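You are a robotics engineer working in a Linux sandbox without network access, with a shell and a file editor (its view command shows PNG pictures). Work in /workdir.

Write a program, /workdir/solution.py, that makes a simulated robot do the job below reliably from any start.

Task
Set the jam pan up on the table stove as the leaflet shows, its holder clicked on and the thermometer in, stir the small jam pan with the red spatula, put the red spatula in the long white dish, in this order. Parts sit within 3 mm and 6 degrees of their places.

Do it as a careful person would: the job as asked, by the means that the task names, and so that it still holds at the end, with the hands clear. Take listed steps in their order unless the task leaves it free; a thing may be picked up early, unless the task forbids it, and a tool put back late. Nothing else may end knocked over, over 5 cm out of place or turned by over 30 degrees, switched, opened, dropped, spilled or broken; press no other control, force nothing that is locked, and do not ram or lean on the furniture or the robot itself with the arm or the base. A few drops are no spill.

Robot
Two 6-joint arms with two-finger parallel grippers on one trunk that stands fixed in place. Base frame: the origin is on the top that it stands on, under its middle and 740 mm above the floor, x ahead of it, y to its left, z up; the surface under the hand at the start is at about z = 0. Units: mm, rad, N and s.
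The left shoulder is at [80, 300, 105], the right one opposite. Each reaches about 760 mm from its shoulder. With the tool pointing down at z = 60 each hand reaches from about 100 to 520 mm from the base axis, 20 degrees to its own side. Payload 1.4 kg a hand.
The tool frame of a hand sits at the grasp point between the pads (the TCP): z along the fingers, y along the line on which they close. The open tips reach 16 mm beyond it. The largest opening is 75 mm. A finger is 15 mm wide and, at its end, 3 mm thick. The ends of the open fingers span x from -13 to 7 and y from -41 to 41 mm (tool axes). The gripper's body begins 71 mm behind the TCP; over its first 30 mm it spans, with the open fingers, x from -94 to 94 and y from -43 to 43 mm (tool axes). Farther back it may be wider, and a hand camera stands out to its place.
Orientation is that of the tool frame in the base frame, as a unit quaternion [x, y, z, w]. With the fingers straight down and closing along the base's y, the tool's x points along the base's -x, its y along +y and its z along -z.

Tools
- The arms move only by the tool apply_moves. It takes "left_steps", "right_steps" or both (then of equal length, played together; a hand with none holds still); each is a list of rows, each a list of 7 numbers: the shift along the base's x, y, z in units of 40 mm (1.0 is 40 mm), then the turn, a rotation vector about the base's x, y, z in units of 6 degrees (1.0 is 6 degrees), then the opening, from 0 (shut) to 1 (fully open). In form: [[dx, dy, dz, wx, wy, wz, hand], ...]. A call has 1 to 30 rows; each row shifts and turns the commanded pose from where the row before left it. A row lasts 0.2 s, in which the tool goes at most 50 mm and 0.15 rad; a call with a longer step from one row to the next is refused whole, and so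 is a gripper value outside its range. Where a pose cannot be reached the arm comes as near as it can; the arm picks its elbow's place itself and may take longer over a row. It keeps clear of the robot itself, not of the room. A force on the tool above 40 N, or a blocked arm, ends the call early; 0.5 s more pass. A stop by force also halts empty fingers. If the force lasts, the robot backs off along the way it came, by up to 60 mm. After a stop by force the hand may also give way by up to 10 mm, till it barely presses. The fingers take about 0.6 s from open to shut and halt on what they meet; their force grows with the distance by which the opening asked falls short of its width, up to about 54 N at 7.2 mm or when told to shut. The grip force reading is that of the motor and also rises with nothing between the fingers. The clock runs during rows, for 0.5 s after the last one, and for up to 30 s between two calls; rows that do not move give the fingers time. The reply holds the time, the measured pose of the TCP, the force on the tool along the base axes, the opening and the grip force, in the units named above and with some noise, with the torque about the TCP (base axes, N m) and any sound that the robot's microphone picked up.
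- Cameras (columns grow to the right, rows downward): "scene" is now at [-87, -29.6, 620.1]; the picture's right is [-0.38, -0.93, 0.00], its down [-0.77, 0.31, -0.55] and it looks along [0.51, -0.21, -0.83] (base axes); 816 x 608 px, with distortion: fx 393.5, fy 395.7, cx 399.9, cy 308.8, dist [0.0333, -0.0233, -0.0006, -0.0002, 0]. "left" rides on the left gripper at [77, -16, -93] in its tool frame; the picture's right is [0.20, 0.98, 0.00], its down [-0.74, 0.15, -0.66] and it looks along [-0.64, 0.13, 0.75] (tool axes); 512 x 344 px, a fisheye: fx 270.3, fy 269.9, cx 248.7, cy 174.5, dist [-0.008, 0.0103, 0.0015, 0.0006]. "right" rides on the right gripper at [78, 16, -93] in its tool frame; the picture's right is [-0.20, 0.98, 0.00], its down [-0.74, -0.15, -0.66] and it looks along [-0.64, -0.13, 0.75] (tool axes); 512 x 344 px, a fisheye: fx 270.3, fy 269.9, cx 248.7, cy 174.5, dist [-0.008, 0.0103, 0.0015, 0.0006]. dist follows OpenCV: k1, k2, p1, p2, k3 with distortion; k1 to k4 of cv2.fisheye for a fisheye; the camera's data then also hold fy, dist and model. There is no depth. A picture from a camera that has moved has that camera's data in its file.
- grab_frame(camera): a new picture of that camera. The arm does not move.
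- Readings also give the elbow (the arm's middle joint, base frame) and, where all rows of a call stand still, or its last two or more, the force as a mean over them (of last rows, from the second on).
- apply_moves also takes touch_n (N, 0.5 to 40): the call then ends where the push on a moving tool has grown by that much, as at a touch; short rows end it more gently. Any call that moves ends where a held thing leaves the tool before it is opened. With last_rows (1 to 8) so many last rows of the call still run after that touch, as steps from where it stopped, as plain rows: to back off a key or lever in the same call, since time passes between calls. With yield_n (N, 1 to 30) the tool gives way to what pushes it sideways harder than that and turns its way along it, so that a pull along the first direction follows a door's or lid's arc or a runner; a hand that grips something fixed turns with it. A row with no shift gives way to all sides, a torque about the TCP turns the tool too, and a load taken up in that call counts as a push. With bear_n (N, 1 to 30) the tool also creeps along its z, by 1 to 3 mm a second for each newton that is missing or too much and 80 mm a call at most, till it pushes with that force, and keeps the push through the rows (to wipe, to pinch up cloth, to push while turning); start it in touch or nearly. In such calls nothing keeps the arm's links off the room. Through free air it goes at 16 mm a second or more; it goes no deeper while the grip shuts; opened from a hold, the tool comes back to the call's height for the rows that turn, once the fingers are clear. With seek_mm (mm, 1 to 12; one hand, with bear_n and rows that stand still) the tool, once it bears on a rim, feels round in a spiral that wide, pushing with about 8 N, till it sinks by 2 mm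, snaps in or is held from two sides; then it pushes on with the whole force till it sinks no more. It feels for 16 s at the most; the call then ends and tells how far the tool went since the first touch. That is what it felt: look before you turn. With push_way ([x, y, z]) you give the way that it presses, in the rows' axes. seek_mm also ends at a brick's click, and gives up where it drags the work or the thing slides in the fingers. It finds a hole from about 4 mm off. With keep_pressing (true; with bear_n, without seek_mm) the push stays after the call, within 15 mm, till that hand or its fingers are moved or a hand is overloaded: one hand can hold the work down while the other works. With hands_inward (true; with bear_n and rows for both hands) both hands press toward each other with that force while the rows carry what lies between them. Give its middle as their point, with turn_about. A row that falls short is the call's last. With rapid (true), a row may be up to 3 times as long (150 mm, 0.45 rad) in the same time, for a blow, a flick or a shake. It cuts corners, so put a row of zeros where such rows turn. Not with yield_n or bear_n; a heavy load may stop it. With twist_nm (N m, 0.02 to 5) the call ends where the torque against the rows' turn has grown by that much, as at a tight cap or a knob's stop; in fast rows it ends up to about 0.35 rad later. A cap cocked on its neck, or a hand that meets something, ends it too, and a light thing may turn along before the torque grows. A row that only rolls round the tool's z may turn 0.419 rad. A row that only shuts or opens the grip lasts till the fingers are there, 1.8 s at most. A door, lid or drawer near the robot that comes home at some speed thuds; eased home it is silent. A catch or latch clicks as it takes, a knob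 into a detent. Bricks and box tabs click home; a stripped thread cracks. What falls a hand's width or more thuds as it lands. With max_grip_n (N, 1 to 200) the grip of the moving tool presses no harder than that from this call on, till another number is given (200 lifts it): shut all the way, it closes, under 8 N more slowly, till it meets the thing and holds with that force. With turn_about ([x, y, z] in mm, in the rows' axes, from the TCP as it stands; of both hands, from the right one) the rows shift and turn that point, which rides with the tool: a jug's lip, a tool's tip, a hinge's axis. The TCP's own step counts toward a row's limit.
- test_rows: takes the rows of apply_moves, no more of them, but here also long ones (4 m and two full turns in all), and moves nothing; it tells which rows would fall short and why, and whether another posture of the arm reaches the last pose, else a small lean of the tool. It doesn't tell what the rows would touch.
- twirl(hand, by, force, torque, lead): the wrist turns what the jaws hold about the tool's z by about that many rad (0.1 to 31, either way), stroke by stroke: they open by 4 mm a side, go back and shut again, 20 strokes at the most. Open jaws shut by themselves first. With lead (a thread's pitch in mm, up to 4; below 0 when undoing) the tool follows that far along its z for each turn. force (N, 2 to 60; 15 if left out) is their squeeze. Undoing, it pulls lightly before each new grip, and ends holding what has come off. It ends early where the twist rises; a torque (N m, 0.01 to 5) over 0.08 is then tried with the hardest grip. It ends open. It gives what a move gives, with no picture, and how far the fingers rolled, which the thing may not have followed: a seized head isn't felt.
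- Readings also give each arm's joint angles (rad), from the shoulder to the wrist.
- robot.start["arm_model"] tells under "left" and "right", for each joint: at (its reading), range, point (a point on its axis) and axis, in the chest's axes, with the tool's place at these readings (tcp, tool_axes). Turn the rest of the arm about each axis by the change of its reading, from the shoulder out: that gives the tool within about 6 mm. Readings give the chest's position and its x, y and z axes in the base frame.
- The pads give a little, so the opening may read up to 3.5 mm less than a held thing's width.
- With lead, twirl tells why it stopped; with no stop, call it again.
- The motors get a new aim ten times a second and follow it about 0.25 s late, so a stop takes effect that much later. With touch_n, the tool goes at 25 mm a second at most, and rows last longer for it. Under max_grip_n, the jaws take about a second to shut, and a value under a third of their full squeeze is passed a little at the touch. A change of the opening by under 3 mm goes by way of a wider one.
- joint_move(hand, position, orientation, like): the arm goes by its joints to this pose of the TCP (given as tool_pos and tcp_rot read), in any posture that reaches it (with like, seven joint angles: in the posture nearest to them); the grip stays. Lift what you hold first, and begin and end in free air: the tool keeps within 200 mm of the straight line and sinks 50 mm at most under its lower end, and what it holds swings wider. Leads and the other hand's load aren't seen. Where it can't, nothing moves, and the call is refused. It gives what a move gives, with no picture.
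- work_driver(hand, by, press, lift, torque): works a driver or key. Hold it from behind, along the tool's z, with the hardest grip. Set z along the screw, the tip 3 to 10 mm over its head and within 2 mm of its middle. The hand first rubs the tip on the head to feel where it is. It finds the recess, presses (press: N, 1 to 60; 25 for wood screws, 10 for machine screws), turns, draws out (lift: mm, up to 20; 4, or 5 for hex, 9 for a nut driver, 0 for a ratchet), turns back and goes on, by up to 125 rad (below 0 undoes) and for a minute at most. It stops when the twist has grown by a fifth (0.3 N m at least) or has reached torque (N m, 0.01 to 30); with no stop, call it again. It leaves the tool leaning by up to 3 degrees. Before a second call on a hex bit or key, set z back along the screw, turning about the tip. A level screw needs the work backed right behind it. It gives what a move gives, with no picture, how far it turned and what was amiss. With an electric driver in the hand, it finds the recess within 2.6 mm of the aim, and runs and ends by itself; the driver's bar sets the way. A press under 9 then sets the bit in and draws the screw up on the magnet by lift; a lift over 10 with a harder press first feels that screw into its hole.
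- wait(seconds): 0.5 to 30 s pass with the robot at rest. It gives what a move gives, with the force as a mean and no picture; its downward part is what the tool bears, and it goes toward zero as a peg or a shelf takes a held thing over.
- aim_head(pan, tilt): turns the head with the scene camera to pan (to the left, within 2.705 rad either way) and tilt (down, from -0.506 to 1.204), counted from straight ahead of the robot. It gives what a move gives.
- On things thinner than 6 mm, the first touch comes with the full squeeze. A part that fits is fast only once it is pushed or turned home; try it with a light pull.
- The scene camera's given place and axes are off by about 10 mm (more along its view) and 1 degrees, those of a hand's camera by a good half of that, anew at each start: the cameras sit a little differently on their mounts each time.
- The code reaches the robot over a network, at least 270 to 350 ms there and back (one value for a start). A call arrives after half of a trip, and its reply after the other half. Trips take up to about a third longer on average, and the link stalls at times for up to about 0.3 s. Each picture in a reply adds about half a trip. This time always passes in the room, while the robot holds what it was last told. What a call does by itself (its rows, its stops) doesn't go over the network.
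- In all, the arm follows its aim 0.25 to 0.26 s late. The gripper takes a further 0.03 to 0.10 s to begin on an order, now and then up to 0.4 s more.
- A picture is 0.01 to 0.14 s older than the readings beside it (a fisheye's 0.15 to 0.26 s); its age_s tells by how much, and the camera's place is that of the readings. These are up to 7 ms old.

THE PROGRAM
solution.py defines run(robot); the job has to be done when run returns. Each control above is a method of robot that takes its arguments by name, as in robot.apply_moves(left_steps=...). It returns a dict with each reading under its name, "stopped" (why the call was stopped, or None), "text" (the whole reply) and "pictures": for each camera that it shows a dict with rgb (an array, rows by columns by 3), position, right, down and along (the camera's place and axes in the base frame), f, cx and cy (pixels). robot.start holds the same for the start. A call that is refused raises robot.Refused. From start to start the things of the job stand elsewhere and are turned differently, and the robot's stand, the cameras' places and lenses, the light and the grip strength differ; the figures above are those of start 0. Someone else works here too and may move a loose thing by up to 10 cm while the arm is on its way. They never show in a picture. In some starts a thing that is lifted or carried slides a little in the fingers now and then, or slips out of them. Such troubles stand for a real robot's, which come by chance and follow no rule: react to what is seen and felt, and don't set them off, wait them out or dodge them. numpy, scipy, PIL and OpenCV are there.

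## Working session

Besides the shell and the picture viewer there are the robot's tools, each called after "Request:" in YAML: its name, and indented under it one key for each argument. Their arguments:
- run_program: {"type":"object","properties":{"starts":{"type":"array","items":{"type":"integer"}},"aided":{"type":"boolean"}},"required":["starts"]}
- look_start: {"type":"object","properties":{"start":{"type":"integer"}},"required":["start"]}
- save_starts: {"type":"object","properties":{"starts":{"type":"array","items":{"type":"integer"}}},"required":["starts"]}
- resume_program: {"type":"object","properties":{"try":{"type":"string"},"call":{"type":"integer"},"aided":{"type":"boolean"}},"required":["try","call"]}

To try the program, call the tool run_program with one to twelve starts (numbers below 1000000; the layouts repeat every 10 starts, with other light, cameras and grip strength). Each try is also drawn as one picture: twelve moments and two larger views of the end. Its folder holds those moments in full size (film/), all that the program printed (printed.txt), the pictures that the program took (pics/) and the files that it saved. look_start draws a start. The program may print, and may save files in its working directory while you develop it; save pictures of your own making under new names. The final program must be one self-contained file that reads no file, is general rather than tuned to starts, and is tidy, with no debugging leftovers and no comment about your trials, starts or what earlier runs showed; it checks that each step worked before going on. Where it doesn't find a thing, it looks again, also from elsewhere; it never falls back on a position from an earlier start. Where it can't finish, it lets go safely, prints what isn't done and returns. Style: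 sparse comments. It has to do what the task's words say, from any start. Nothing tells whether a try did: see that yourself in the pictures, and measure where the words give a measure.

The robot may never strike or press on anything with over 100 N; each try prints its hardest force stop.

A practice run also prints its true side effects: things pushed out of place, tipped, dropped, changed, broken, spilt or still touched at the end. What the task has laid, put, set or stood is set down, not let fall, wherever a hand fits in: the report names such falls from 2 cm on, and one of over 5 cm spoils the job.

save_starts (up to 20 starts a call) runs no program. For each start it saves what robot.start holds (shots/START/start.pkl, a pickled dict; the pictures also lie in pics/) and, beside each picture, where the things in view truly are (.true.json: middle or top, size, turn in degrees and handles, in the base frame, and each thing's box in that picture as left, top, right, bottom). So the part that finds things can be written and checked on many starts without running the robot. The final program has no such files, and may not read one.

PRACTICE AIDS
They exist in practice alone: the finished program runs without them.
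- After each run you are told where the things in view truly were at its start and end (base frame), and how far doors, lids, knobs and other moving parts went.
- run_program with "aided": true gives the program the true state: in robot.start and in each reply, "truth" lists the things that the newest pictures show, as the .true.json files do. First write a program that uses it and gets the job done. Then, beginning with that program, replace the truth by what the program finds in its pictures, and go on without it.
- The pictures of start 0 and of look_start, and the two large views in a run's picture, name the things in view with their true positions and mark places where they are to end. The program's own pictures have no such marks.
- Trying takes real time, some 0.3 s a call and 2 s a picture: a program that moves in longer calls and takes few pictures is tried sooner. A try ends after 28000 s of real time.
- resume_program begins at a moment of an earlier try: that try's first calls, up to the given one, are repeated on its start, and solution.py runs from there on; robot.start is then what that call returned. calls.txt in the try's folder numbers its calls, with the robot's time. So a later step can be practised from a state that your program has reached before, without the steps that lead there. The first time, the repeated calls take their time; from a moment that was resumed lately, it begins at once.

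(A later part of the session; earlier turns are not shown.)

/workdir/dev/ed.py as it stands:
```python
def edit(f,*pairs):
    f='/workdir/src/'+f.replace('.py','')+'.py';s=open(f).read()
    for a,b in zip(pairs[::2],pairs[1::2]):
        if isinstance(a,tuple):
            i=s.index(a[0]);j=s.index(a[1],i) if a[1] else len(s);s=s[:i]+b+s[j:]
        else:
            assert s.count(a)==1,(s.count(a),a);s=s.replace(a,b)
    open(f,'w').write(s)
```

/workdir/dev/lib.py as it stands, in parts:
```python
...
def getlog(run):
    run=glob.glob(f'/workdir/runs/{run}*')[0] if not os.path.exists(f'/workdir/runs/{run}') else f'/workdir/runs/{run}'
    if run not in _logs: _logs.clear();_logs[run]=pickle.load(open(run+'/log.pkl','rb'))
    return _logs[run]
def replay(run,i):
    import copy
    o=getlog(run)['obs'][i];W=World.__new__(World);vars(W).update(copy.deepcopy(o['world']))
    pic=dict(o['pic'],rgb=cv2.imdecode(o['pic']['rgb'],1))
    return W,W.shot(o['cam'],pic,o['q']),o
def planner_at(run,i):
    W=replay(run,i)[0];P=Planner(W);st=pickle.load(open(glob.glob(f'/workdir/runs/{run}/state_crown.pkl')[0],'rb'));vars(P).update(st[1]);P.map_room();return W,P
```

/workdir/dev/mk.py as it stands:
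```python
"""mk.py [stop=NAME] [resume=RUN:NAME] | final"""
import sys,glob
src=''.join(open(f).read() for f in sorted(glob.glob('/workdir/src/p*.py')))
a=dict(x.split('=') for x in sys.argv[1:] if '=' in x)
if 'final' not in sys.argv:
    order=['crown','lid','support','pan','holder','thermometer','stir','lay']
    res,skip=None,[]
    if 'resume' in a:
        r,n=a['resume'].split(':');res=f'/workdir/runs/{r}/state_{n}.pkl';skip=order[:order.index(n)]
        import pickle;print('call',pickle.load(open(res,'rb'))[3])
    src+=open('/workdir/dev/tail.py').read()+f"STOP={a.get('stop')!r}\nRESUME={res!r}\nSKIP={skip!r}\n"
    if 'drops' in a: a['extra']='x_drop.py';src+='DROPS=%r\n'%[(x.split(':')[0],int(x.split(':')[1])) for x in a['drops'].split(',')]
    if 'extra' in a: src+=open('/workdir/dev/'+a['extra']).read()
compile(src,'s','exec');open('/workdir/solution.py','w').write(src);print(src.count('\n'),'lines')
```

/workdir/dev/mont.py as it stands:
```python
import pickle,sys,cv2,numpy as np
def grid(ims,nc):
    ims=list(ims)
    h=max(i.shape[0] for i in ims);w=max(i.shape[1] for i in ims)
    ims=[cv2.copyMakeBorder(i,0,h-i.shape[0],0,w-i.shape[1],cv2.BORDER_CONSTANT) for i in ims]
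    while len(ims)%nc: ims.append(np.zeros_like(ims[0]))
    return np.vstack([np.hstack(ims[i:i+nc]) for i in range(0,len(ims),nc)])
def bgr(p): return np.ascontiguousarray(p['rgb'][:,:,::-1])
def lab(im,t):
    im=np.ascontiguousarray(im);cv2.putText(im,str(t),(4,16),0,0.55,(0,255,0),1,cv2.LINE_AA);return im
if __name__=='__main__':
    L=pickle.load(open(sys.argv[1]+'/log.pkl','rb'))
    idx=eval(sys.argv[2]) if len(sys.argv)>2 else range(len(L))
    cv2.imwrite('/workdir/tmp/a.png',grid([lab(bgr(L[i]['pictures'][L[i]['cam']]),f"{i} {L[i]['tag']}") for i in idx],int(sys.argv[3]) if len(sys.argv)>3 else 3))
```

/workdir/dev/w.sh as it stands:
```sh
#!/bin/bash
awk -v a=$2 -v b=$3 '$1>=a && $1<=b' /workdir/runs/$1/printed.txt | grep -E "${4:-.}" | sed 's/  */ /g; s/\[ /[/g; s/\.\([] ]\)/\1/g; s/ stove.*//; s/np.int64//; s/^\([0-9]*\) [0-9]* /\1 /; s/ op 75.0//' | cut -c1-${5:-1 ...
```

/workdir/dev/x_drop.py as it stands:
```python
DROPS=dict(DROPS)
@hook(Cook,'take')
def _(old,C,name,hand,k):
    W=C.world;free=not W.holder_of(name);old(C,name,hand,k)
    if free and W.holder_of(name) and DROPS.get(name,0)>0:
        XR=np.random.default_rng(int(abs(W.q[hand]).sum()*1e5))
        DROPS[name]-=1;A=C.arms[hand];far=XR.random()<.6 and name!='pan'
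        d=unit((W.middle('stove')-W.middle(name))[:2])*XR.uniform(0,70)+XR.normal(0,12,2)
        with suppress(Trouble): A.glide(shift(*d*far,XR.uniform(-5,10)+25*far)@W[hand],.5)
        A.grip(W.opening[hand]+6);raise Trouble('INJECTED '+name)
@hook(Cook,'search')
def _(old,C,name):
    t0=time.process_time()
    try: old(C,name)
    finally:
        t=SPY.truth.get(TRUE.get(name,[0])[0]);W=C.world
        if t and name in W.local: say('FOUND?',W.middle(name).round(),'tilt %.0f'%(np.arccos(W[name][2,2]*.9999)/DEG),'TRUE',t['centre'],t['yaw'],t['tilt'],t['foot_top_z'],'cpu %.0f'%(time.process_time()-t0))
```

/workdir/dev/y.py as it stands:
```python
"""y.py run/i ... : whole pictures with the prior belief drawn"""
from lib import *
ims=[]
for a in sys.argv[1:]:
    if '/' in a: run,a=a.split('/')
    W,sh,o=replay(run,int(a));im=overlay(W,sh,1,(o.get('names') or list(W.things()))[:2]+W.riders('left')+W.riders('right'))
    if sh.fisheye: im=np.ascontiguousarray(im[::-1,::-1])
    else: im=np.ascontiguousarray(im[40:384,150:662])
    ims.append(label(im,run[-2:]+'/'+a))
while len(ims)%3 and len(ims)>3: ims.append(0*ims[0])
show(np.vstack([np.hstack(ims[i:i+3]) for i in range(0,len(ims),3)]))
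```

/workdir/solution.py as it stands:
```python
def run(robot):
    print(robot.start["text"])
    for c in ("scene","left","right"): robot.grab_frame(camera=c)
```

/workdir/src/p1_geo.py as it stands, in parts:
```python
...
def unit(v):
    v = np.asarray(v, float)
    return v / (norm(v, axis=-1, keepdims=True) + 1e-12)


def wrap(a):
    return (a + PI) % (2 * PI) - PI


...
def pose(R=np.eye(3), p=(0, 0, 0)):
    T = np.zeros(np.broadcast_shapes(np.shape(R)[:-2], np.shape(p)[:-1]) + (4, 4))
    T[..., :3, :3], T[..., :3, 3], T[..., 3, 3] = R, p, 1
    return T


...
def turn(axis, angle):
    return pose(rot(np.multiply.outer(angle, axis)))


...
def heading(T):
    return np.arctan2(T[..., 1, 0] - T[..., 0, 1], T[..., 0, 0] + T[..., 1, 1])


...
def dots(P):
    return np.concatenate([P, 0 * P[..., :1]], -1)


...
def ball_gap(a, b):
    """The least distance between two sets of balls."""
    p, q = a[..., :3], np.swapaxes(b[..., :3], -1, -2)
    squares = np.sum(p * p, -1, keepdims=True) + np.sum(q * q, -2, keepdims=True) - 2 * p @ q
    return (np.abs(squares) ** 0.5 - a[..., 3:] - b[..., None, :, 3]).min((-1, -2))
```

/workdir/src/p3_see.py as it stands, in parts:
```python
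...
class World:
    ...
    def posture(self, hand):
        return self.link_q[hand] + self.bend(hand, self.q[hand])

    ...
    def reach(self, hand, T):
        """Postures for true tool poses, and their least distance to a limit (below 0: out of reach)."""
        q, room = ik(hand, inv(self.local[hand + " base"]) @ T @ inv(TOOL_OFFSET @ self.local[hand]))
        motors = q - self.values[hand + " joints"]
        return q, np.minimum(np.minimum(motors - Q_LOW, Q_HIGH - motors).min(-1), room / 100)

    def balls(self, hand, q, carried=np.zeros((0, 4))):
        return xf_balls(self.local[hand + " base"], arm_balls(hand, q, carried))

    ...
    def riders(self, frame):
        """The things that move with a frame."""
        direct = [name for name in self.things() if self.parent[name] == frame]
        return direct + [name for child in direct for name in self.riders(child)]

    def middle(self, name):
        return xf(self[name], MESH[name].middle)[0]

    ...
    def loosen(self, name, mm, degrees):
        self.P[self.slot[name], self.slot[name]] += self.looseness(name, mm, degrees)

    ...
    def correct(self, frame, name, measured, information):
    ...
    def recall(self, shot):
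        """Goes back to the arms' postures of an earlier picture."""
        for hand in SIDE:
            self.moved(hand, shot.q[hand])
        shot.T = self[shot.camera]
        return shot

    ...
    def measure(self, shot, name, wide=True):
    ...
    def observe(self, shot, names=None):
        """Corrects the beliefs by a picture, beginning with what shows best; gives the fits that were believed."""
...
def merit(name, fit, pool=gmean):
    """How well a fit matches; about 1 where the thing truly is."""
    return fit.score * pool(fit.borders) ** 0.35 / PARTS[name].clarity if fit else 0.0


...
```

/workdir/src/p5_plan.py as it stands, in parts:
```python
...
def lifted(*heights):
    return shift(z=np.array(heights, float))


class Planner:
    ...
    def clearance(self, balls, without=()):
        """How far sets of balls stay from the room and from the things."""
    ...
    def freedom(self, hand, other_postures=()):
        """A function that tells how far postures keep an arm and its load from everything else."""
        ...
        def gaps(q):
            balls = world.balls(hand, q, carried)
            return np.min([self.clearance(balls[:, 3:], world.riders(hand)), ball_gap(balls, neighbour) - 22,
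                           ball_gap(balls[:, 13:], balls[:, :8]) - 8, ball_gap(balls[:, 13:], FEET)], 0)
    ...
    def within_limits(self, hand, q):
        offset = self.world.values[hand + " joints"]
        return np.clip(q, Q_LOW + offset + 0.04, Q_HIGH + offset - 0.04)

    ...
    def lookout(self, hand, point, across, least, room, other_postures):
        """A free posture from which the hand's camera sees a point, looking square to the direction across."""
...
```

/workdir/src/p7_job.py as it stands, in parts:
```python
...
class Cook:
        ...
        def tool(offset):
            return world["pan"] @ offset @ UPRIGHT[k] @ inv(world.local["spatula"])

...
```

```bash
cd /workdir/dev; python y.py 027_start130/121 123 125 128 131 127; ./w.sh 027_start130 263 290 "" 130
```

```text
263 see#120 right therm 1.09/0.84 d2.0
263 PLAN thermometer ('pass', 'right', (364))
264 go l 13 [287 105 281] off [-1 0.8 0.8] F [1 -1 2] op 74.7
265 go r 22 [373 -2 236] off [-0.1 0.4 0.2] F [5 1 2] op 27.6
266 go l 7 [387 72 335] off [-0.2 -1 -1.5] F [0 2 3] op 31.7
267 see#121 left therm 0.67/0.48 d5.2
268 go l 4 [411 57 329] off [0.7 1.1 0.2] F [-2 3 -3] op 31.7
269 see#122 left therm 0.67/0.48 d0.5
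269 steer 2 calls [1.7 -0.5 -0.6 -0.6 0.1 -0.1]
270 go l 3 [430 44 321] off [-0.1 -0.4 1.3] F [-3 3 -4] op 31.7
271 see#123 left therm 0.87/0.50 d5.0
272 go l 5 [431 47 319] off [-0 0.3 0.4] F [-3 3 -4] op 31.7
273 go l 5 [430 46 317] off [-0.9 -1.2 -1.3] F [-3 2 -4] op 31.7
274 go l 5 [431 47 318] off [-0.1 0.6 0.1] F [-4 3 -5] op 31.7
275 see#124 left therm 0.72/0.51 d1.6
275 steer 6 calls [-0.4 -0.9 1.2 -0.6 0.6 -0.1]
276 grip left (0, 25) 12.2 20.3
277 grip right (47.6,) 47.7 0.0
278 go r 5 [353 -38 252] off [-0.2 1.4 2.3] F [3 2 2] op 47.7
279 see#125 left therm 0.84/0.39 d2.2
279 PLAN thermometer ('finish', 'left', (1))
280 go r 14 [272 -444 247] off [-0 0.2 3.9] F [1 0 -3] op 47.7
281 go l 13 [247 -269 383] off [-4.3 -1.2 -4.1] F [-3 7 -5] op 11.6
282 see#126 scene therm 1.11/0.84 d3.2 holde 0.83/0.82 d0.1
283 go r 5 [269 -456 338] off [1.2 0.2 1.6] F [2 1 -3] op 74.7
284 see#127 left therm 0.81/0.37 d0.9 holde --
285 see#128 right therm -- holde --
286 see#129 scene therm 1.09/0.84 d0.8 holde 0.82/0.85 d0.0
287 go r 5 [248 -503 297] off [-0.1 -0.8 -2.7] F [0 -0 3] op 74.7
288 see#130 left therm 0.80/0.37 d0.4 holde --
289 see#131 right therm -- holde --
290 see#132 scene therm 1.11/0.84 d0.6 holde 0.85/0.81 d0.0
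```

View /workdir/tmp/a.png

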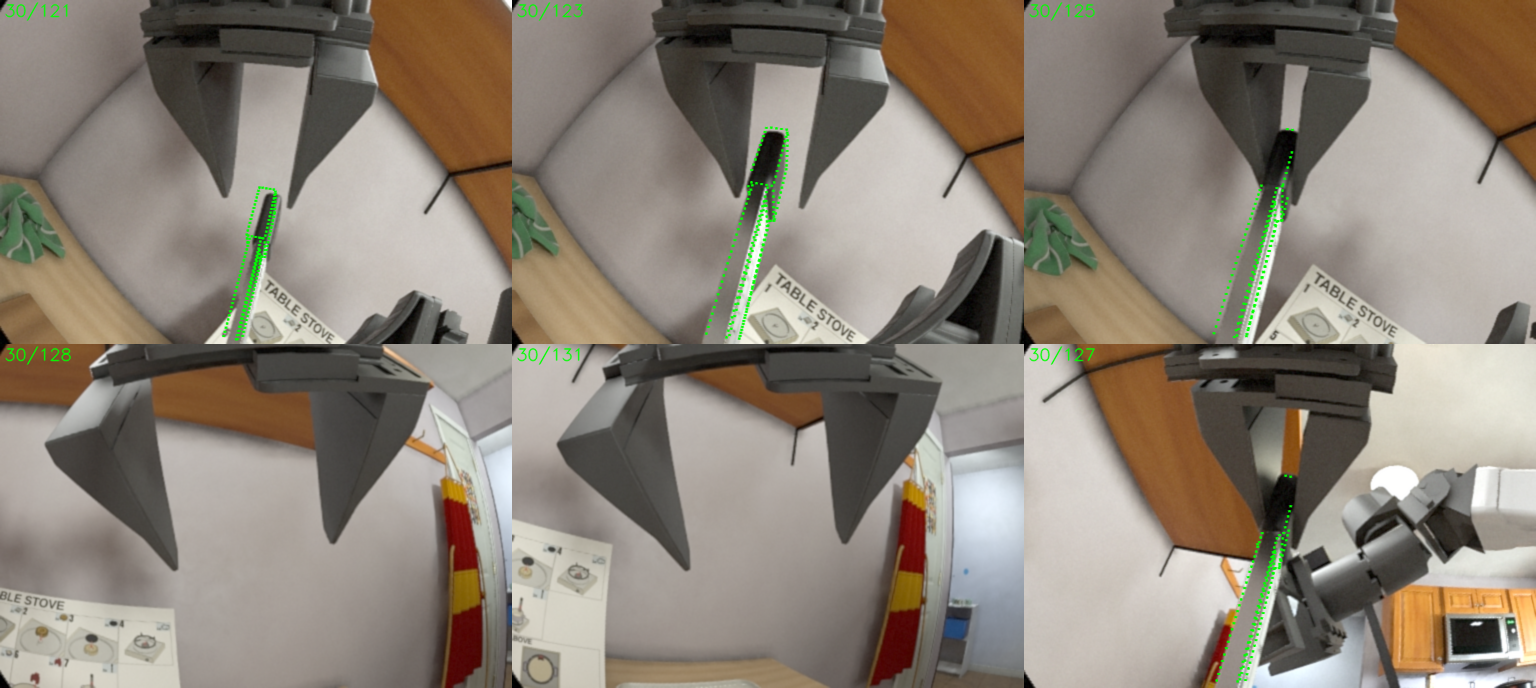

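```bash
cd /workdir/dev; cat > e.py <<'E'
from ed import edit
edit('p5_plan',
'''        gaps, screen = self.freedom(hand, other_postures), world.balls(other, world.posture(other))
''','''        gaps, later_gaps = self.freedom(hand), self.freedom(hand, other_postures)
        screen = world.balls(other, world.posture(other))
''',
'(gaps(q[k]) > room) & (clear > 5)','(gaps(q[k]) > room) & (later_gaps(q[k]) > -12) & (clear > 5)')
E
python e.py; cat > t1.py <<'E'
from lib import *
for run,i in (('027_start130',126),('026_start120',None),('026_start125',94),('026_start122',None),('026_start127',None),('026_start124',85)):
    if i is None: i=[j for j,o in enumerate(getlog(run)['obs']) if o.get('names',[])[:2]==['thermometer','holder']][0]
    W,P=planner_at(run,i);h=W.parent['thermometer'];o=OTHER[h];P.refuge=lambda *a:None
    spot=W.middle('holder')+25*UP;desc=W.reach(h,lifted(-105,-60)@W[h])[0]
    for ps in ((),desc):
        out=[]
        for ac in 3*[W['holder'][:3,0],W['holder'][:3,1]]:
            q=P.lookout(o,spot,ac,170,24,ps)
            out.append(None if q is None else xf(inv(W['holder']),(W.tool(o,q)@W.local[o+' camera'])[:3,3])[0].round().astype(int))
        print(run,*out)
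E
python t1.py
```

```text
027_start130 None None None None None None
027_start130 None None None None None None
026_start120 None None None None None None
026_start120 None None None None None None
026_start125 [-137  133  143] [-194   14  174] [-100  -10  222] [-198  -31  140] [-106  -96  261] [-209   17  140]
026_start125 [-135  195  225] [-229   12  114] [-175  135  223] [-162   31  166] [-134  212  117] [-243   -5  127]
026_start122 [  50 -272  132] [ 229 -141  136] [ -16 -241  114] [176 -80 141] [  44 -175  130] [ 211 -151  227]
026_start122 [ -50 -235  127] [ 253 -173  236] [  20 -195  164] [ 274 -168  250] [  15 -224   94] [ 230 -145  203]
026_start127 [-30 141 178] [-148   54  199] [-34 136 215] [-115  115  261] [ 38 200 147] [-125   84  139]
026_start127 [ 16 154 131] [-123   80  140] [ -1 164 132] [-61  67 249] [-46 151 182] [-107  133  215]
026_start124 [ -25 -208  211] [  81 -134  224] [  -7 -219  193] [187 -80 245] [ -55 -204  219] [166 -21 178]
026_start124 [   7 -160  214] [ 154 -114  278] [  34 -186  172] [ 56 -88 322] [ -12 -146  184] [ 156 -159  162]
```

```bash
cd /workdir/dev; cat > t2.py <<'E'
from lib import *
W,self=planner_at('027_start130',126);world=W;hand='right';other='left';point=W.middle('holder')+25*UP
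q = self.within_limits(hand, RANDOM.uniform(Q_LOW, Q_HIGH, (400000, 6)) * [0.65, 1, 1, 1, 1, 1])
cameras = world.tool(hand, q) @ world.local[hand + " camera"]
distance, rays = norm(point - cameras[:, :3, 3], axis=1), unit(point - cameras[:, :3, 3])
loc=np.einsum("ni,nij->nj", rays, cameras[:, :3, :3])
aside = norm((loc - [0, -0.27, 0.96]) / [0.5, 0.17, 0.5], axis=1)
best = np.flatnonzero((aside < 1.6) & (distance > 140) & (rays[:, 2] < 0));print(len(best))
usual, margin = world.reach(hand, world.tool(hand, q[best]))
k=(margin > 0.04) & (norm(usual - q[best], axis=1) < 0.01);margin=margin[k];k=best[k];print(len(k))
g=self.freedom(hand)(q[k]);screen = world.balls(other, world.posture(other))
sight = dots(np.linspace(point - 60 * rays[k], cameras[k, :3, 3], 12, axis=1))
clear = np.minimum(ball_gap(sight, screen) - 15, self.clearance(sight, [*world.riders(other), "thermometer"]))
ok=(g>5)&(clear>0);print(ok.sum())
o=np.argsort(-g[ok])[:25]
print(np.c_[q[k]/DEG,cameras[k,:3,3],aside[k]*100,margin*100,g,clear][ok][o].round())
print(W['left'].round(1),W.posture('left')/DEG)
E
python t2.py
```

```text
912
232
51
[[ -91.  -20.  122.   85.   33.   59.  159. -431.  345.  160.    4.   76.   57.]
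 [ -77.  -28.  130.   76.   39.   75.  199. -400.  315.  146.   18.   67.   58.]
 [ -52.  -24.  106.   75.   56.  -55.  110. -439.  243.  159.   21.   65.   48.]
 [ -68.   10.  112.   85.   46.   77.  267. -503.  257.  157.    4.   60.   44.]
 [ -58.  -26.  117.   70.   20. -100.  189. -477.  207.  158.   15.   60.   42.]
 [ -80.  -38.  125.   85.   15. -114.  115. -458.  198.  152.    4.   59.   45.]
 [ -88.  -40.  127.   81.   23.   70.  155. -362.  375.  154.   10.   55.   61.]
 [ -94.  -12.  134.   81.   34.   70.  155. -479.  279.  159.   10.   53.   51.]
 [ -63.  -24.  120.   85.   54.   94.  246. -402.  318.  122.    4.   52.   60.]
 [ -57.  -30.  103.   85.   40.  -80.  114. -443.  259.  118.    4.   47.   49.]
 [ -73.  -41.  137.   59.   30.   78.  185. -350.  326.  142.   26.   46.   60.]
 [ -69.  -23.  125.   82.   36.   51.  188. -357.  324.  145.    9.   46.   60.]
 [ -50.    6.   95.   85.   43.   64.  304. -414.  343.  151.    4.   46.   60.]
 [ -80.  -38.  144.   67.   21.   55.  155. -338.  293.  157.   14.   45.   56.]
 [ -70.  -45.  119.   78.   30.  -68.   88. -392.  217.  127.   16.   43.   46.]
 [ -59.   -8.  113.   83.   47.   81.  273. -421.  318.  132.    7.   39.   59.]
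 [ -77.  -35.  126.   80.   17.   56.  152. -340.  373.  141.   10.   39.   62.]
 [ -44.   -6.   79.   84.   52.   68.  280. -349.  429.  155.    5.   37.   67.]
 [ -81.  -46.  141.   67.   27.   89.  172. -372.  331.  151.   20.   33.   59.]
 [ -67.  -51.  129.   74.   57.  108.  207. -360.  338.  145.    7.   32.   62.]
 [  99.  -46.  117.   79.  150.   70.   31. -181.  229.  155.   11.   30.   46.]
 [ -59.  -25.  131.   61.   34.   78.  229. -368.  314.  136.   35.   28.   62.]
 [ -43.  -37.  118.   77.   75.    0.   92. -307.  239.  155.   17.   27.   50.]
 [ -59.  -22.  106.   80.   47.   69.  228. -357.  382.  136.   12.   26.   65.]
 [ -68.   -0.  139.   80.   36.   81.  240. -445.  215.  130.   11.   26.   40.]]
[[  -0.     1.     0.   246.7]
 [   0.     0.    -1.  -269.5]
 [  -1.     0.    -0.   383.3]
 [   0.     0.     0.     1. ]] [66.12 23.7  61.73  5.12 68.82  0.86]
```

```bash
cd /workdir/dev; cat > e.py <<'E'
from ed import edit
edit('p5_plan',
'+ 4 * (rays[:, 2] + 0.6) ** 2 + aside ** 2)','+ 4 * (rays[:, 2] + 0.6) ** 2 + aside ** 2 + 8 * aside.clip(1))',
'(aside < 1) & (distance','(aside < 1.55) & (distance')
edit('p3_see',
'''    def fingers(self, hand):''','''    def square_up(self, name):
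        """A long thing that is held by its flat sides lies parallel to the pads."""
        roll = np.arcsin(self.local[name][1, 0] * np.sign(self.local[name][1, 1]) * 0.999)
        if abs(roll) < 0.5:
            self.correct(self.parent[name], name, self.local[name] @ turn(UP, -roll), np.diag([0, 0, 0, 0, 0, 1500]))

    def fingers(self, hand):''',
'''        fits = {name: self.measure(shot, name) for name in names}
''','''        for name in filter(self.holder_of, set(names) & set(LONG)):
            self.square_up(name)
        fits = {name: self.measure(shot, name) for name in names}
''')
E
python e.py; python t1.py | head -6; cat > t2.py <<'E'
from lib import *
n='thermometer'
for run,a,b in (('027_start130',125,139),('026_start125',93,103)):
    W=replay(run,a)[0]
    for i in range(a,b):
        W0,sh,o=replay(run,i);W.opening=W0.opening
        if o['cam']=='left': W.loosen(n,.3,.3)
        s=W.observe(W.recall(sh),o['names'])
        print(i,o['cam'],inv(W.local[n])[:3,2],'tip',(xf(inv(W['holder']),W[n][:3,3])[0]+[0,6.35,-28.1]).round(1),round(wrap(2*heading(inv(W['holder'])@W[n]))/2/DEG,1),*['%s %.2f'%(m[:3],merit(m,s[m])) for m in s])
E
python t2.py
```

```text
027_start130 [-122   67  164] [-90  90 179] [-97 176  65] [-84  32 230] [-98  97 175] [-77  54 212]
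027_start130 None None [-75  41 201] None None [-147   86  134]
026_start120 [-142   34  189] [-103   16  188] [-89  68 216] [-113   67  194] [-187  155  109] [-106   65  239]
026_start120 [-69 215  71] [-185  105   92] [-84 174  64] [-116  163   63] [-68  74 194] [-121   61  198]
026_start125 [-137  133  143] [-194   14  174] [-100  -10  222] [-198  -31  140] [-106  -96  261] [-209   17  140]
026_start125 [-135  195  225] [-229   12  114] [-175  135  223] [-162   31  166] [-134  212  117] [-243   -5  127]
125 left [ 1.   -0.05  0.  ] tip [ 236.2 -116.4   -5. ] 69.6 the 0.83
126 scene [ 1.   -0.04 -0.  ] tip [ 0.2  5.5 16.4] -3.4 sto 1.51 the 1.10 pan 0.87 sup 0.94 hol 0.82
127 left [ 1.   -0.04 -0.  ] tip [-1.2  6.3 19.1] -3.6 the 0.82
128 right [ 1.   -0.03 -0.  ] tip [-1.2  6.4 19.1] -3.8
129 scene [ 1.   -0.03  0.  ] tip [-0.2  6.7 18.6] -4.0 sto 1.52 the 1.10 pan 0.87 sup 0.93 hol 0.83
130 left [ 1.   -0.03  0.  ] tip [-0.9  8.4 18.5] -4.3 the 0.98
131 right [ 1.   -0.03  0.  ] tip [-0.9  8.5 18.5] -4.4
132 scene [ 1.   -0.03  0.01] tip [ 0.3  8.3 18.4] -4.5 sto 1.51 the 1.11 pan 0.88 sup 0.93 hol 0.84
133 left [ 1.   -0.02  0.  ] tip [0.3 2.1 7.2] -4.0 the 0.96
134 right [ 1.   -0.02  0.  ] tip [0.3 2.1 7.2] -4.1
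135 scene [ 1.   -0.02  0.01] tip [2.5 1.2 7.4] -4.1 sto 1.53 the 0.97 pan 0.88 sup 0.93 hol 0.89
136 left [ 1.   -0.02  0.01] tip [3.9 4.2 8.2] -5.1 the 1.06
137 right [ 1.   -0.02  0.01] tip [3.9 4.2 8.2] -5.1
138 scene [ 1.   -0.02  0.02] tip [5.3 3.8 8.2] -5.2 sto 1.51 the 0.99 pan 0.89 sup 0.92 hol 0.92
93 left [ 0.87 -0.   -0.5 ] tip [ -53.5 -115.    58.6] 58.5 the 0.55
94 scene [ 0.86 -0.   -0.51] tip [-1.5  4.2 22.3] -3.8 the 1.05 sto 1.26 pan 0.94 sup 0.86 hol 0.72
95 left [ 0.86 -0.   -0.51] tip [-1.1  4.6 21.4] -4.0 the 0.99
96 right [ 0.86 -0.   -0.51] tip [-1.5  4.1 21. ] -4.1 sto 1.70 the 0.85 hol 0.99 pan 0.95 sup 0.69
97 left [ 0.86 -0.   -0.51] tip [-1.7  3.7 21.2] -4.1 the 1.05
98 right [ 0.86 -0.   -0.51] tip [-1.2  3.5 21.2] -4.2 pan 1.30 hol 1.23 sto 1.16 the 0.72
99 left [ 0.86 -0.   -0.51] tip [1.5 2.4 7.3] -4.9 the 1.07
100 right [ 0.86 -0.   -0.51] tip [1.1 2.6 7.4] -4.9 pan 1.34 hol 1.14 sto 1.13 the 0.82
101 left [ 0.86 -0.   -0.51] tip [1.  1.9 6.6] -5.4 the 1.06
102 right [ 0.86 -0.   -0.51] tip [1.8 1.6 6.6] -5.4 pan 1.32 hol 1.09 sto 1.13 the 0.78
```

```bash
cd /workdir/dev; cat > e.py <<'E'
from ed import edit
edit('p5_plan',
('''        world, other = self.world, OTHER[hand]
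        q = self.within_limits(hand, RANDOM.uniform''','''        gaps, later_gaps'''),
'''        world, other, count = self.world, OTHER[hand], 20000
        axes = Rotation.from_quat(RANDOM.normal(size=(count, 4))).as_matrix()
        aside, distance = RANDOM.uniform(-1.3, 1.3, (count, 2)), least * RANDOM.uniform(1.1, 2, count)
        rays = np.einsum("nij,nj->ni", axes, unit(np.c_[aside * [0.48, 0.18] - [0, 0.29], np.ones(count)]))
        eyes = point - distance[:, None] * rays
        q, margin = world.reach(hand, pose(axes, eyes) @ inv(world.local[hand + " camera"]))
        aside = norm(aside, axis=1)
        costs = (distance / 100 + 0.3 * norm(q - world.posture(hand), axis=1) + 6 * (rays @ across) ** 2
                 + 4 * (rays[:, 2] + 0.6) ** 2 + aside ** 2 + 8 * aside.clip(1))
        best = np.flatnonzero((margin > 0.12) & (np.abs(q[:, 0]) < 1.8) & (rays[:, 2] < 0))
        best = best[np.argsort(costs[best])]
''',
'cameras[k, :3, 3], 12','eyes[k], 12')
E
python e.py; time python t1.py
```

```text
027_start130 None None [-92  44 210] None [-50 196  79] [-165  114  105]
027_start130 [-151  145  111] None None None None None
026_start120 None [-84  49 207] [-73  66 215] [-159  166  130] [-23  68 218] [-88 191  77]
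026_start120 [-82 182  70] [-134  159   50] [-106  171   59] None [-41 179  86] [-87  55 203]
026_start125 [-131  135  222] [-184    6  153] [-99 117 265] [-131    1  194] [-132  184  255] [-208  -15  163]
026_start125 [-130  110  196] [-196  -33  117] [-144   76  194] [-197   42  188] [-68 -99 216] [-190  -16  137]
026_start122 [   0 -237  165] [200 -98 172] [  -4 -207  123] [176 -81 122] [ -12 -194  108] [133 -97 166]
026_start122 [  15 -222  128] [ 225 -107  135] [ -29 -192  141] [ 166 -102  168] [ -43 -184   91] [ 211 -113  100]
026_start127 [ 41 170 165] [-158   83  156] [  1 148 158] [ 80 130 210] [  9 176 137] [-64 115 187]
026_start127 [-18 197 119] [-97   9 236] [ 27 173 116] [-66 108 199] [ 28 181  97] [-100   47  222]
026_start124 [   5 -197  133] [121 -62 272] [  -1 -215  127] [ 99 -61 205] [  33 -157  186] [ 74 -95 202]
026_start124 [ -16 -174  197] [ 32 -90 275] [ -22 -215  173] [193 -53 192] [ -20 -205  109] [126 -24 191]
real	0m5.531s
user	0m5.177s
sys	0m0.185s
```

```bash
cd /workdir/dev; cat > e.py <<'E'
from ed import edit
edit('p5_plan',
('''        world, other, count = self.world, OTHER[hand], 20000''','''        gaps, later_gaps'''),
'''        world, other, count = self.world, OTHER[hand], 60000
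        u, v = RANDOM.uniform(-1.5, 1.5, (2, count))
        rays = unit(RANDOM.normal([0, 0, -0.9], [1, 1, 0.4], (count, 3)))
        eyes = point - least * RANDOM.uniform(1.1, 1.8, (count, 1)) * rays
        right = unit(np.cross(rays, RANDOM.normal(size=(count, 3))))
        cameras = pose(np.stack([right, np.cross(rays, right), rays], -1) @ rot(np.c_[0.17 * v - 0.28, 0.5 * u, 0 * u]), eyes)
        q, margin = world.reach(hand, cameras @ inv(world.local[hand + " camera"]))
        costs = (norm(eyes - point, axis=1) / 100 + 0.3 * norm(q - world.posture(hand), axis=1) + 6 * (rays @ across) ** 2
                 + 4 * (rays[:, 2] + 0.6) ** 2 + u * u + v * v + 8 * np.hypot(u, v).clip(1))
        best = np.flatnonzero((margin > 0.12) & (np.abs(q[:, 0]) < 1.8) & (np.hypot(u, v) < 1.6))
        best = best[np.argsort(costs[best])]
''')
E
python e.py; cat >> t1.py <<'E'
    print(unit(xf(inv(W.tool(o,q)@W.local[o+' camera']),spot)) if q is not None else '')
E
time python t1.py
```

```text
027_start130 [-49  74 212] [-68  68 207] [-65  83 218] [-98  10 200] [-108  165  110] [-92  13 206]
027_start130 [-70 195  87] [-143   59  155] [-84  42 243] [-122   71  178] [-80  54 230] [-113   20  200]
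[[-0.58 -0.2   0.79]]
026_start120 [-68 187  75] [-150   27  166] [-69  52 214] [-99   5 233] [-81  84 193] [-71  57 205]
026_start120 [-31  95 202] [-46 106 191] [-77 180  79] [-37  71 220] [-153  150  166] [-117   24  188]
[[-0.57 -0.21  0.8 ]]
026_start125 [-122  125  216] [-153  -15  173] [ -78 -106  203] [-198   12  137] [ -61 -134  184] [-193   12  123]
026_start125 [-72 100 211] [-188   37  156] [ -39 -111  203] [-197   21  128] [-97 113 226] [-197  -13  114]
[[ 0.13 -0.26  0.96]]
026_start122 [ -38 -186  143] [164 -89 156] [ -21 -191  130] [179 -81 180] [   0 -187  136] [165 -72 135]
026_start122 [ -17 -177  172] [ 183 -100  137] [ -31 -182  137] [191 -88 158] [ -12 -209  130] [198 -89 160]
[[ 0.02 -0.38  0.93]]
026_start127 [  5 169 137] [-47  55 223] [ 26 156 153] [-105   72  184] [  7 137 169] [-124   68  174]
026_start127 [ -4 177 116] [-156   51  142] [ 19 205 152] [-30  56 237] [ 15 163 147] [-121   40  196]
[[-0.4  -0.2   0.89]]
026_start124 [ -14 -184  172] [125 -23 197] [   4 -192  150] [102  11 207] [  15 -186  157] [115 -34 207]
026_start124 [  -9 -185  199] [132 -52 197] [  22 -183  153] [145 -18 180] [   8 -188  160] [133  -4 195]
[[-0.34 -0.31  0.89]]
real	0m9.666s
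user	0m9.194s
sys	0m0.277s
```

```bash
cd /workdir/dev; cat > e.py <<'E'
from ed import edit
edit('p5_plan',
('''        costs = (norm(eyes - point''','''        best = np.flatnonzero((margin > 0.12)'''),
'''        costs = (norm(eyes - point, axis=1) / 100 + 0.3 * norm(q - world.posture(hand), axis=1)
                 + 4 * (unit(rays * [1, 1, 0]) @ across) ** 2 + 5 * (rays[:, 2] + 0.6) ** 2
                 + u * u + v * v + 8 * np.hypot(u, v).clip(1))
''')
E
python e.py; python t1.py | grep start | awk 'NR%2==0'; timeout 550 python pl.py "range(10)" | cut -c1-220
```

```text
027_start130 [-70 195  87] [-143   59  155] [-58  93 221] [-122   71  178] [-113  162  110] [-113   20  200]
026_start120 [-31  95 202] [-46 106 191] [-77 180  79] [-144   75  153] [-153  150  166] [-117   24  188]
026_start125 [-136  187  147] [-188   37  156] [ -39 -111  203] [-197   21  128] [-130  152  192] [-166   24  166]
026_start122 [ -17 -177  172] [ 183 -100  137] [ -31 -182  137] [176 -91 124] [ -12 -209  130] [198 -89 160]
026_start127 [ -4 177 116] [-156   51  142] [ 49 164 134] [-121   32  205] [ 15 163 147] [-121   40  196]
026_start124 [  -9 -185  199] [132 -52 197] [  22 -183  153] [145 -18 180] [   8 -188  160] [133  -4 195]

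 0: tr58 fr; tr53 fr; tr6 fr; tr3 fr; tr36 rr tr36 fr; tr29 pr10 fl; tr20 pr9 fl; k 180 pl20 fr; 
 1: tr58 fr; tr53 fr; tl6 fl; tl3 fl; tr36 rr tl36 fl; tr29 fr; tr20 fr; k 150 fr; 
 2: tr58 fr; tr53 fr; tr6 fr; tr3 fr; tr36 rr tr28 fr; tr29 pr10 pl10 fr; tr20 pr20 fl; k -170 pl20 fr; 
 3: tr58 fr; tr53 fr; tl6 fl; tl3 fl; tr36 rr tl36 fl; tr29 fr; tr20 fr; k 150 fr; 
 4: tr58 fr; tr53 fr; tr6 fr; tr3 fr; tr36 fr; tr29 pr10 fl; tr20 pr20 pl20 fr; k 20 fr; 
 5: tr58 fr; tr53 fr; tl6 fl; tl3 fl; tr36 rr tr28 fr; tr29 pr10 fl; tr20 pr9 fl; k -170 pl20 fr; 
 6: tr58 fr; tr53 fr; tr6 fr; tr3 fr; tr36 fr; tr29 pr29 pl29 fr; tr20 pr9 pl20 fr; k 20 fr; 
 7: tr58 fr; tr53 fr; tr6 fr; tr3 fr; tr36 rr tr36 fr; tr29 pr10 fl; tr20 pr20 pl20 fr; k 150 fr; 
 8: tr58 fr; tr53 fr; tr6 fr; tl3 rl tr3 fr; tr28 fr; tr29 pr29 fl; tr20 pr20 pl9 fr; k 0 pr20 pl20 fr; 
 9: tr58 fr; tr53 fr; tr6 fr; tr3 fr; tr36 fr; tr29 pr10 pl29 fr; tr20 pr20 pl20 fr; k 170 fr; 
```

```bash
cd /workdir; python dev/mk.py drops=thermometer:1,holder:1,spatula:1
```

```text
2135 lines
```

Request:
run_program:
  starts: [140,142,145,146,147,149]
  aided: true

```text
start 140: the program ran to its end; ended at 2886 s after 826 calls; force stops 0; side effects: none; picture: runs/029_start140/film.png
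truly, at the start (base frame, mm): table stove middle [329.0, -255.0, 36.0], turned 99.0 degrees; brass burner crown middle [354.0, -507.0, 18.0], turned -18.0 degrees; small burner lid middle [449.0, -503.0, 20.0], turned -178.0 degrees; pan support middle [218.0, 33.0, 32.0], turned -51.0 degrees; small jam pan middle [471.0, 72.0, 48.0], turned -91.0 degrees; sugar thermometer middle [368.0, -687.0, 28.0], turned -88.0 degrees; thermometer holder middle [246.0, -511.0, 40.0], turned -88.0 degrees; red spatula middle [358.0, -602.0, 28.0], turned -88.0 degrees; stove dish top [595.0, -630.0, 4.0], turned -90.0 degrees; blue t-shirt middle [354.0, 310.0, 32.0], its own corners (two of the hem, then the upper outer ends) [[350.0, 389.0, 1.0], [358.0, 317.0, 1.0], [256.0, 261.0, 1.0], [431.0, 365.0, 1.0]], the middle of its top edge [332.0, 226.0, 5.0], 20% lying open; tool board middle [367.0, -587.0, 20.0], turned -88.0 degrees; green jar cloth middle [628.0, 315.0, 15.0], its own corners [[594.0, 358.0, 3.0], [609.0, 224.0, 35.0], [683.0, 219.0, 10.0], [699.0, 363.0, 1.0]], 39% lying open; pan board middle [379.0, 49.0, 5.0], turned -91.0 degrees; checked tea towel middle [330.0, -828.0, 26.0], its own corners [[342.0, -760.0, 1.0], [235.0, -794.0, 1.0], [270.0, -888.0, 1.0], [355.0, -780.0, 38.0]], 21% lying open
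truly, at the end (base frame, mm): table stove middle [329.0, -255.0, 36.0], turned 99.0 degrees; pan support middle [323.0, -256.0, 78.0], turned -171.0 degrees; small jam pan middle [320.0, -256.0, 130.0], turned 99.0 degrees; sugar thermometer middle [261.0, -266.0, 199.0], turned 99.0 degrees; thermometer holder middle [257.0, -266.0, 167.0], turned 99.0 degrees; red spatula middle [594.0, -631.0, 9.0], turned 180.0 degrees; stove dish top [595.0, -630.0, 4.0], turned -90.0 degrees; blue t-shirt middle [354.0, 310.0, 32.0], its own corners (two of the hem, then the upper outer ends) [[350.0, 389.0, 1.0], [358.0, 317.0, 1.0], [256.0, 261.0, 1.0], [431.0, 365.0, 1.0]], the middle of its top edge [332.0, 226.0, 5.0], 20% lying open; pan board middle [379.0, 49.0, 5.0], turned -91.0 degrees; green jar cloth middle [628.0, 315.0, 15.0], its own corners [[594.0, 358.0, 3.0], [609.0, 224.0, 35.0], [683.0, 219.0, 10.0], [699.0, 363.0, 1.0]], 39% lying open

start 142: the program ran to its end; ended at 2661 s after 655 calls; force stops 0; side effects: none; picture: runs/029_start142/film.png
truly, at the start (base frame, mm): table stove middle [310.0, -268.0, 36.0], turned 170.0 degrees; brass burner crown middle [361.0, -506.0, 18.0], turned -19.0 degrees; small burner lid middle [456.0, -505.0, 20.0], turned -179.0 degrees; pan support middle [229.0, 80.0, 32.0], turned -77.0 degrees; small jam pan middle [455.0, 82.0, 48.0], turned -92.0 degrees; sugar thermometer middle [371.0, -686.0, 28.0], turned -89.0 degrees; thermometer holder middle [253.0, -508.0, 40.0], turned -89.0 degrees; red spatula middle [363.0, -601.0, 28.0], turned -89.0 degrees; stove dish top [595.0, -630.0, 4.0], turned -90.0 degrees; blue t-shirt middle [354.0, 310.0, 32.0], its own corners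 (two of the hem, then the upper outer ends) [[350.0, 389.0, 1.0], [358.0, 317.0, 1.0], [256.0, 261.0, 1.0], [431.0, 365.0, 1.0]], the middle of its top edge [332.0, 226.0, 5.0], 20% lying open; green jar cloth middle [628.0, 315.0, 15.0], its own corners [[594.0, 358.0, 3.0], [609.0, 224.0, 35.0], [683.0, 219.0, 10.0], [699.0, 363.0, 1.0]], 39% lying open; pan board middle [363.0, 59.0, 5.0], turned -92.0 degrees; table stove leaflet middle [670.0, -255.0, 133.0], turned -90.0 degrees; tool board middle [372.0, -586.0, 20.0], turned -89.0 degrees; long white dish middle [595.0, -630.0, 8.0], turned -90.0 degrees
truly, at the end (base frame, mm): table stove middle [310.0, -268.0, 36.0], turned 170.0 degrees; brass burner crown middle [308.0, -274.0, 64.0], turned 170.0 degrees; small burner lid middle [309.0, -274.0, 74.0], turned -124.0 degrees; pan support middle [310.0, -273.0, 78.0], turned -100.0 degrees; small jam pan middle [309.0, -276.0, 130.0], turned 170.0 degrees; sugar thermometer middle [329.0, -284.0, 146.0], turned -110.0 degrees; thermometer holder middle [298.0, -340.0, 167.0], turned 170.0 degrees; red spatula middle [363.0, -605.0, 29.0], turned -92.0 degrees; stove dish top [595.0, -630.0, 4.0], turned -90.0 degrees; blue t-shirt middle [354.0, 310.0, 32.0], its own corners (two of the hem, then the upper outer ends) [[350.0, 389.0, 1.0], [358.0, 317.0, 1.0], [256.0, 261.0, 1.0], [431.0, 365.0, 1.0]], the middle of its top edge [332.0, 226.0, 5.0], 20% lying open; pan board middle [363.0, 60.0, 5.0], turned -92.0 degrees; green jar cloth middle [628.0, 315.0, 15.0], its own corners [[594.0, 358.0, 3.0], [609.0, 224.0, 35.0], [683.0, 219.0, 10.0], [699.0, 363.0, 1.0]], 39% lying open; table stove leaflet middle [670.0, -255.0, 133.0], turned -90.0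 degrees

start 145: the program ran to its end; ended at 1078 s after 481 calls; force stops 0; side effects: none; picture: runs/029_start145/film.png
truly, at the start (base frame, mm): table stove middle [274.0, 56.0, 36.0], turned 92.0 degrees; brass burner crown middle [346.0, -202.0, 18.0], turned -18.0 degrees; small burner lid middle [441.0, -198.0, 20.0], turned -178.0 degrees; pan support middle [301.0, 314.0, 32.0], turned -92.0 degrees; small jam pan middle [478.0, 377.0, 48.0], turned -92.0 degrees; sugar thermometer middle [360.0, -381.0, 28.0], turned -88.0 degrees; thermometer holder middle [238.0, -206.0, 40.0], turned -88.0 degrees; red spatula middle [349.0, -297.0, 28.0], turned -88.0 degrees; stove dish top [595.0, -330.0, 4.0], turned -90.0 degrees; tool board middle [359.0, -281.0, 20.0], turned -88.0 degrees; pan board middle [386.0, 354.0, 5.0], turned -92.0 degrees; long white dish middle [595.0, -330.0, 8.0], turned -90.0 degrees; checked tea towel middle [330.0, -528.0, 26.0], its own corners [[342.0, -460.0, 1.0], [235.0, -494.0, 1.0], [270.0, -588.0, 1.0], [355.0, -480.0, 38.0]], 21% lying open; blue t-shirt middle [354.0, 610.0, 32.0], its own corners (two of the hem, then the upper outer ends) [[350.0, 689.0, 1.0], [358.0, 617.0, 1.0], [256.0, 561.0, 1.0], [431.0, 665.0, 1.0]], the middle of its top edge [332.0, 526.0, 5.0], 20% lying open; table stove leaflet middle [670.0, 45.0, 133.0], turned -90.0 degrees; green jar cloth middle [628.0, 615.0, 15.0], its own corners [[594.0, 658.0, 3.0], [609.0, 524.0, 35.0], [683.0, 519.0, 10.0], [699.0, 663.0, 1.0]], 39% lying open
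truly, at the end (base frame, mm): table stove middle [274.0, 56.0, 36.0], turned 92.0 degrees; pan support middle [268.0, 57.0, 78.0], turned -88.0 degrees; small jam pan middle [265.0, 57.0, 130.0], turned 93.0 degrees; sugar thermometer middle [207.0, 54.0, 199.0], turned -86.0 degrees; thermometer holder middle [201.0, 54.0, 167.0], turned 94.0 degrees; red spatula middle [595.0, -326.0, 9.0], turned 180.0 degrees; stove dish top [595.0, -330.0, 4.0], turned -90.0 degrees; pan board middle [386.0, 354.0, 5.0], turned -92.0 degrees; table stove leaflet middle [670.0, 45.0, 133.0], turned -90.0 degrees; tool board middle [358.0, -277.0, 20.0], turned -89.0 degrees

start 146: the program ran to its end; ended at 566 s after 269 calls; force stops 0; side effects: none; picture: runs/029_start146/film.png
truly, at the start (base frame, mm): table stove middle [385.0, -279.0, 36.0], turned -81.0 degrees; brass burner crown middle [357.0, -496.0, 18.0], turned -22.0 degrees; small burner lid middle [452.0, -499.0, 20.0], turned 178.0 degrees; pan support middle [249.0, 91.0, 32.0], turned 14.0 degrees; small jam pan middle [481.0, 85.0, 48.0], turned -90.0 degrees; sugar thermometer middle [358.0, -676.0, 28.0], turned -92.0 degrees; thermometer holder middle [249.0, -493.0, 40.0], turned -92.0 degrees; red spatula middle [354.0, -591.0, 28.0], turned -92.0 degrees; stove dish top [595.0, -630.0, 4.0], turned -90.0 degrees; blue t-shirt middle [353.0, 310.0, 32.0], its own corners (two of the hem, then the upper outer ends) [[350.0, 389.0, 1.0], [358.0, 317.0, 1.0], [256.0, 261.0, 1.0], [431.0, 365.0, 1.0]], the middle of its top edge [332.0, 226.0, 5.0], 20% lying open; tool board middle [364.0, -576.0, 20.0], turned -92.0 degrees; green jar cloth middle [628.0, 315.0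, 15.0], its own corners [[594.0, 358.0, 3.0], [609.0, 224.0, 35.0], [683.0, 219.0, 10.0], [699.0, 363.0, 1.0]], 39% lying open; pan board middle [390.0, 60.0, 5.0], turned -90.0 degrees; checked tea towel middle [330.0, -828.0, 26.0], its own corners [[342.0, -760.0, 1.0], [235.0, -794.0, 1.0], [270.0, -888.0, 1.0], [355.0, -780.0, 38.0]], 21% lying open
truly, at the end (base frame, mm): table stove middle [288.0, -274.0, 36.0], turned -83.0 degrees; brass burner crown middle [295.0, -274.0, 64.0], turned -82.0 degrees; small burner lid middle [294.0, -274.0, 74.0], turned -147.0 degrees; pan support middle [295.0, -274.0, 78.0], turned -82.0 degrees; small jam pan middle [298.0, -274.0, 130.0], turned -83.0 degrees; sugar thermometer middle [358.0, -676.0, 28.0], turned -92.0 degrees; thermometer holder middle [355.0, 86.0, 25.0], turned 150.0 degrees; red spatula middle [354.0, -591.0, 28.0], turned -92.0 degrees; pan board middle [390.0, 61.0, 5.0], turned -90.0 degrees; blue t-shirt middle [354.0, 310.0, 32.0], its own corners (two of the hem, then the upper outer ends) [[350.0, 389.0, 1.0], [358.0, 317.0, 1.0], [256.0, 261.0, 1.0], [431.0, 365.0, 1.0]], the middle of its top edge [332.0, 226.0, 5.0], 20% lying open; green jar cloth middle [628.0, 315.0, 15.0], its own corners [[594.0, 358.0, 3.0], [609.0, 224.0, 35.0], [683.0, 219.0, 10.0], [699.0, 363.0, 1.0]], 39% lying open; table stove leaflet middle [670.0, -255.0, 133.0], turned -90.0 degrees

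start 147: the program ran to its end; ended at 873 s after 415 calls; force stops 0; side effects: none; picture: runs/029_start147/film.png
truly, at the start (base frame, mm): table stove middle [408.0, -271.0, 36.0], turned 99.0 degrees; brass burner crown middle [350.0, -506.0, 18.0], turned -25.0 degrees; small burner lid middle [445.0, -515.0, 20.0], turned 175.0 degrees; pan support middle [219.0, 59.0, 32.0], turned -104.0 degrees; small jam pan middle [489.0, 52.0, 48.0], turned 176.0 degrees; sugar thermometer middle [341.0, -686.0, 28.0], turned -95.0 degrees; thermometer holder middle [243.0, -496.0, 40.0], turned -95.0 degrees; red spatula middle [342.0, -601.0, 28.0], turned -95.0 degrees; stove dish top [595.0, -630.0, 4.0], turned -90.0 degrees; blue t-shirt middle [354.0, 310.0, 32.0], its own corners (two of the hem, then the upper outer ends) [[350.0, 389.0, 1.0], [358.0, 317.0, 1.0], [256.0, 261.0, 1.0], [431.0, 365.0, 1.0]], the middle of its top edge [332.0, 226.0, 5.0], 20% lying open; tool board middle [353.0, -587.0, 20.0], turned -95.0 degrees; green jar cloth middle [628.0, 315.0, 15.0], its own corners [[594.0, 358.0, 3.0], [609.0, 224.0, 35.0], [683.0, 219.0, 10.0], [699.0, 363.0, 1.0]], 39% lying open; pan board middle [368.0, 58.0, 5.0], turned -92.0 degrees; checked tea towel middle [330.0, -828.0, 26.0], its own corners [[342.0, -760.0, 1.0], [235.0, -794.0, 1.0], [270.0, -888.0, 1.0], [355.0, -780.0, 38.0]], 21% lying open
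truly, at the end (base frame, mm): table stove middle [408.0, -271.0, 36.0], turned 99.0 degrees; pan support middle [402.0, -270.0, 78.0], turned -171.0 degrees; small jam pan middle [399.0, -271.0, 130.0], turned 98.0 degrees; sugar thermometer middle [342.0, -280.0, 199.0], turned -82.0 degrees; thermometer holder middle [335.0, -280.0, 167.0], turned 98.0 degrees; red spatula middle [598.0, -631.0, 9.0], turned 0.0 degrees; stove dish top [595.0, -630.0, 4.0], turned -90.0 degrees; pan board middle [368.0, 57.0, 5.0], turned -92.0 degrees; blue t-shirt middle [354.0, 310.0, 32.0], its own corners (two of the hem, then the upper outer ends) [[350.0, 389.0, 1.0], [358.0, 317.0, 1.0], [256.0, 261.0, 1.0], [431.0, 365.0, 1.0]], the middle of its top edge [332.0, 226.0, 5.0], 20% lying open; strawberry jam middle [372.0, -198.0, 808.0], turned -20.0 degrees

start 149: the program ran to its end; ended at 906 s after 417 calls; force stops 0; side effects: none; picture: runs/029_start149/film.png
truly, at the start (base frame, mm): table stove middle [376.0, -256.0, 36.0], turned -97.0 degrees; brass burner crown middle [365.0, -495.0, 18.0], turned -20.0 degrees; small burner lid middle [460.0, -495.0, 20.0], turned 180.0 degrees; pan support middle [241.0, 77.0, 32.0], turned -157.0 degrees; small jam pan middle [468.0, 75.0, 48.0], turned -91.0 degrees; sugar thermometer middle [373.0, -675.0, 28.0], turned -90.0 degrees; thermometer holder middle [257.0, -495.0, 40.0], turned -90.0 degrees; red spatula middle [365.0, -590.0, 28.0], turned -90.0 degrees; stove dish top [595.0, -630.0, 4.0], turned -90.0 degrees; blue t-shirt middle [353.0, 310.0, 32.0], its own corners (two of the hem, then the upper outer ends) [[350.0, 389.0, 1.0], [358.0, 317.0, 1.0], [256.0, 261.0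, 1.0], [431.0, 365.0, 1.0]], the middle of its top edge [332.0, 226.0, 5.0], 20% lying open; green jar cloth middle [628.0, 315.0, 15.0], its own corners [[594.0, 358.0, 3.0], [609.0, 224.0, 35.0], [683.0, 219.0, 10.0], [699.0, 363.0, 1.0]], 39% lying open; pan board middle [376.0, 51.0, 5.0], turned -91.0 degrees; table stove leaflet middle [670.0, -227.0, 133.0], turned -89.0 degrees; tool board middle [375.0, -575.0, 20.0], turned -90.0 degrees; long white dish middle [595.0, -630.0, 8.0], turned -90.0 degrees
truly, at the end (base frame, mm): table stove middle [376.0, -256.0, 36.0], turned -97.0 degrees; pan support middle [381.0, -256.0, 78.0], turned 174.0 degrees; small jam pan middle [385.0, -257.0, 130.0], turned -97.0 degrees; sugar thermometer middle [444.0, -263.0, 199.0], turned -97.0 degrees; thermometer holder middle [449.0, -265.0, 167.0], turned -96.0 degrees; red spatula middle [597.0, -630.0, 9.0], turned 0.0 degrees; stove dish top [595.0, -630.0, 4.0], turned -90.0 degrees; pan board middle [376.0, 51.0, 5.0], turned -91.0 degrees; blue t-shirt middle [354.0, 310.0, 32.0], its own corners (two of the hem, then the upper outer ends) [[350.0, 389.0, 1.0], [358.0, 317.0, 1.0], [256.0, 261.0, 1.0], [431.0, 365.0, 1.0]], the middle of its top edge [332.0, 226.0, 5.0], 20% lying open; green jar cloth middle [628.0, 315.0, 15.0], its own corners [[594.0, 358.0, 3.0], [609.0, 224.0, 35.0], [683.0, 219.0, 10.0], [699.0, 363.0, 1.0]], 39% lying open; table stove leaflet middle [670.0, -227.0, 133.0], turned -89.0 degrees
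```

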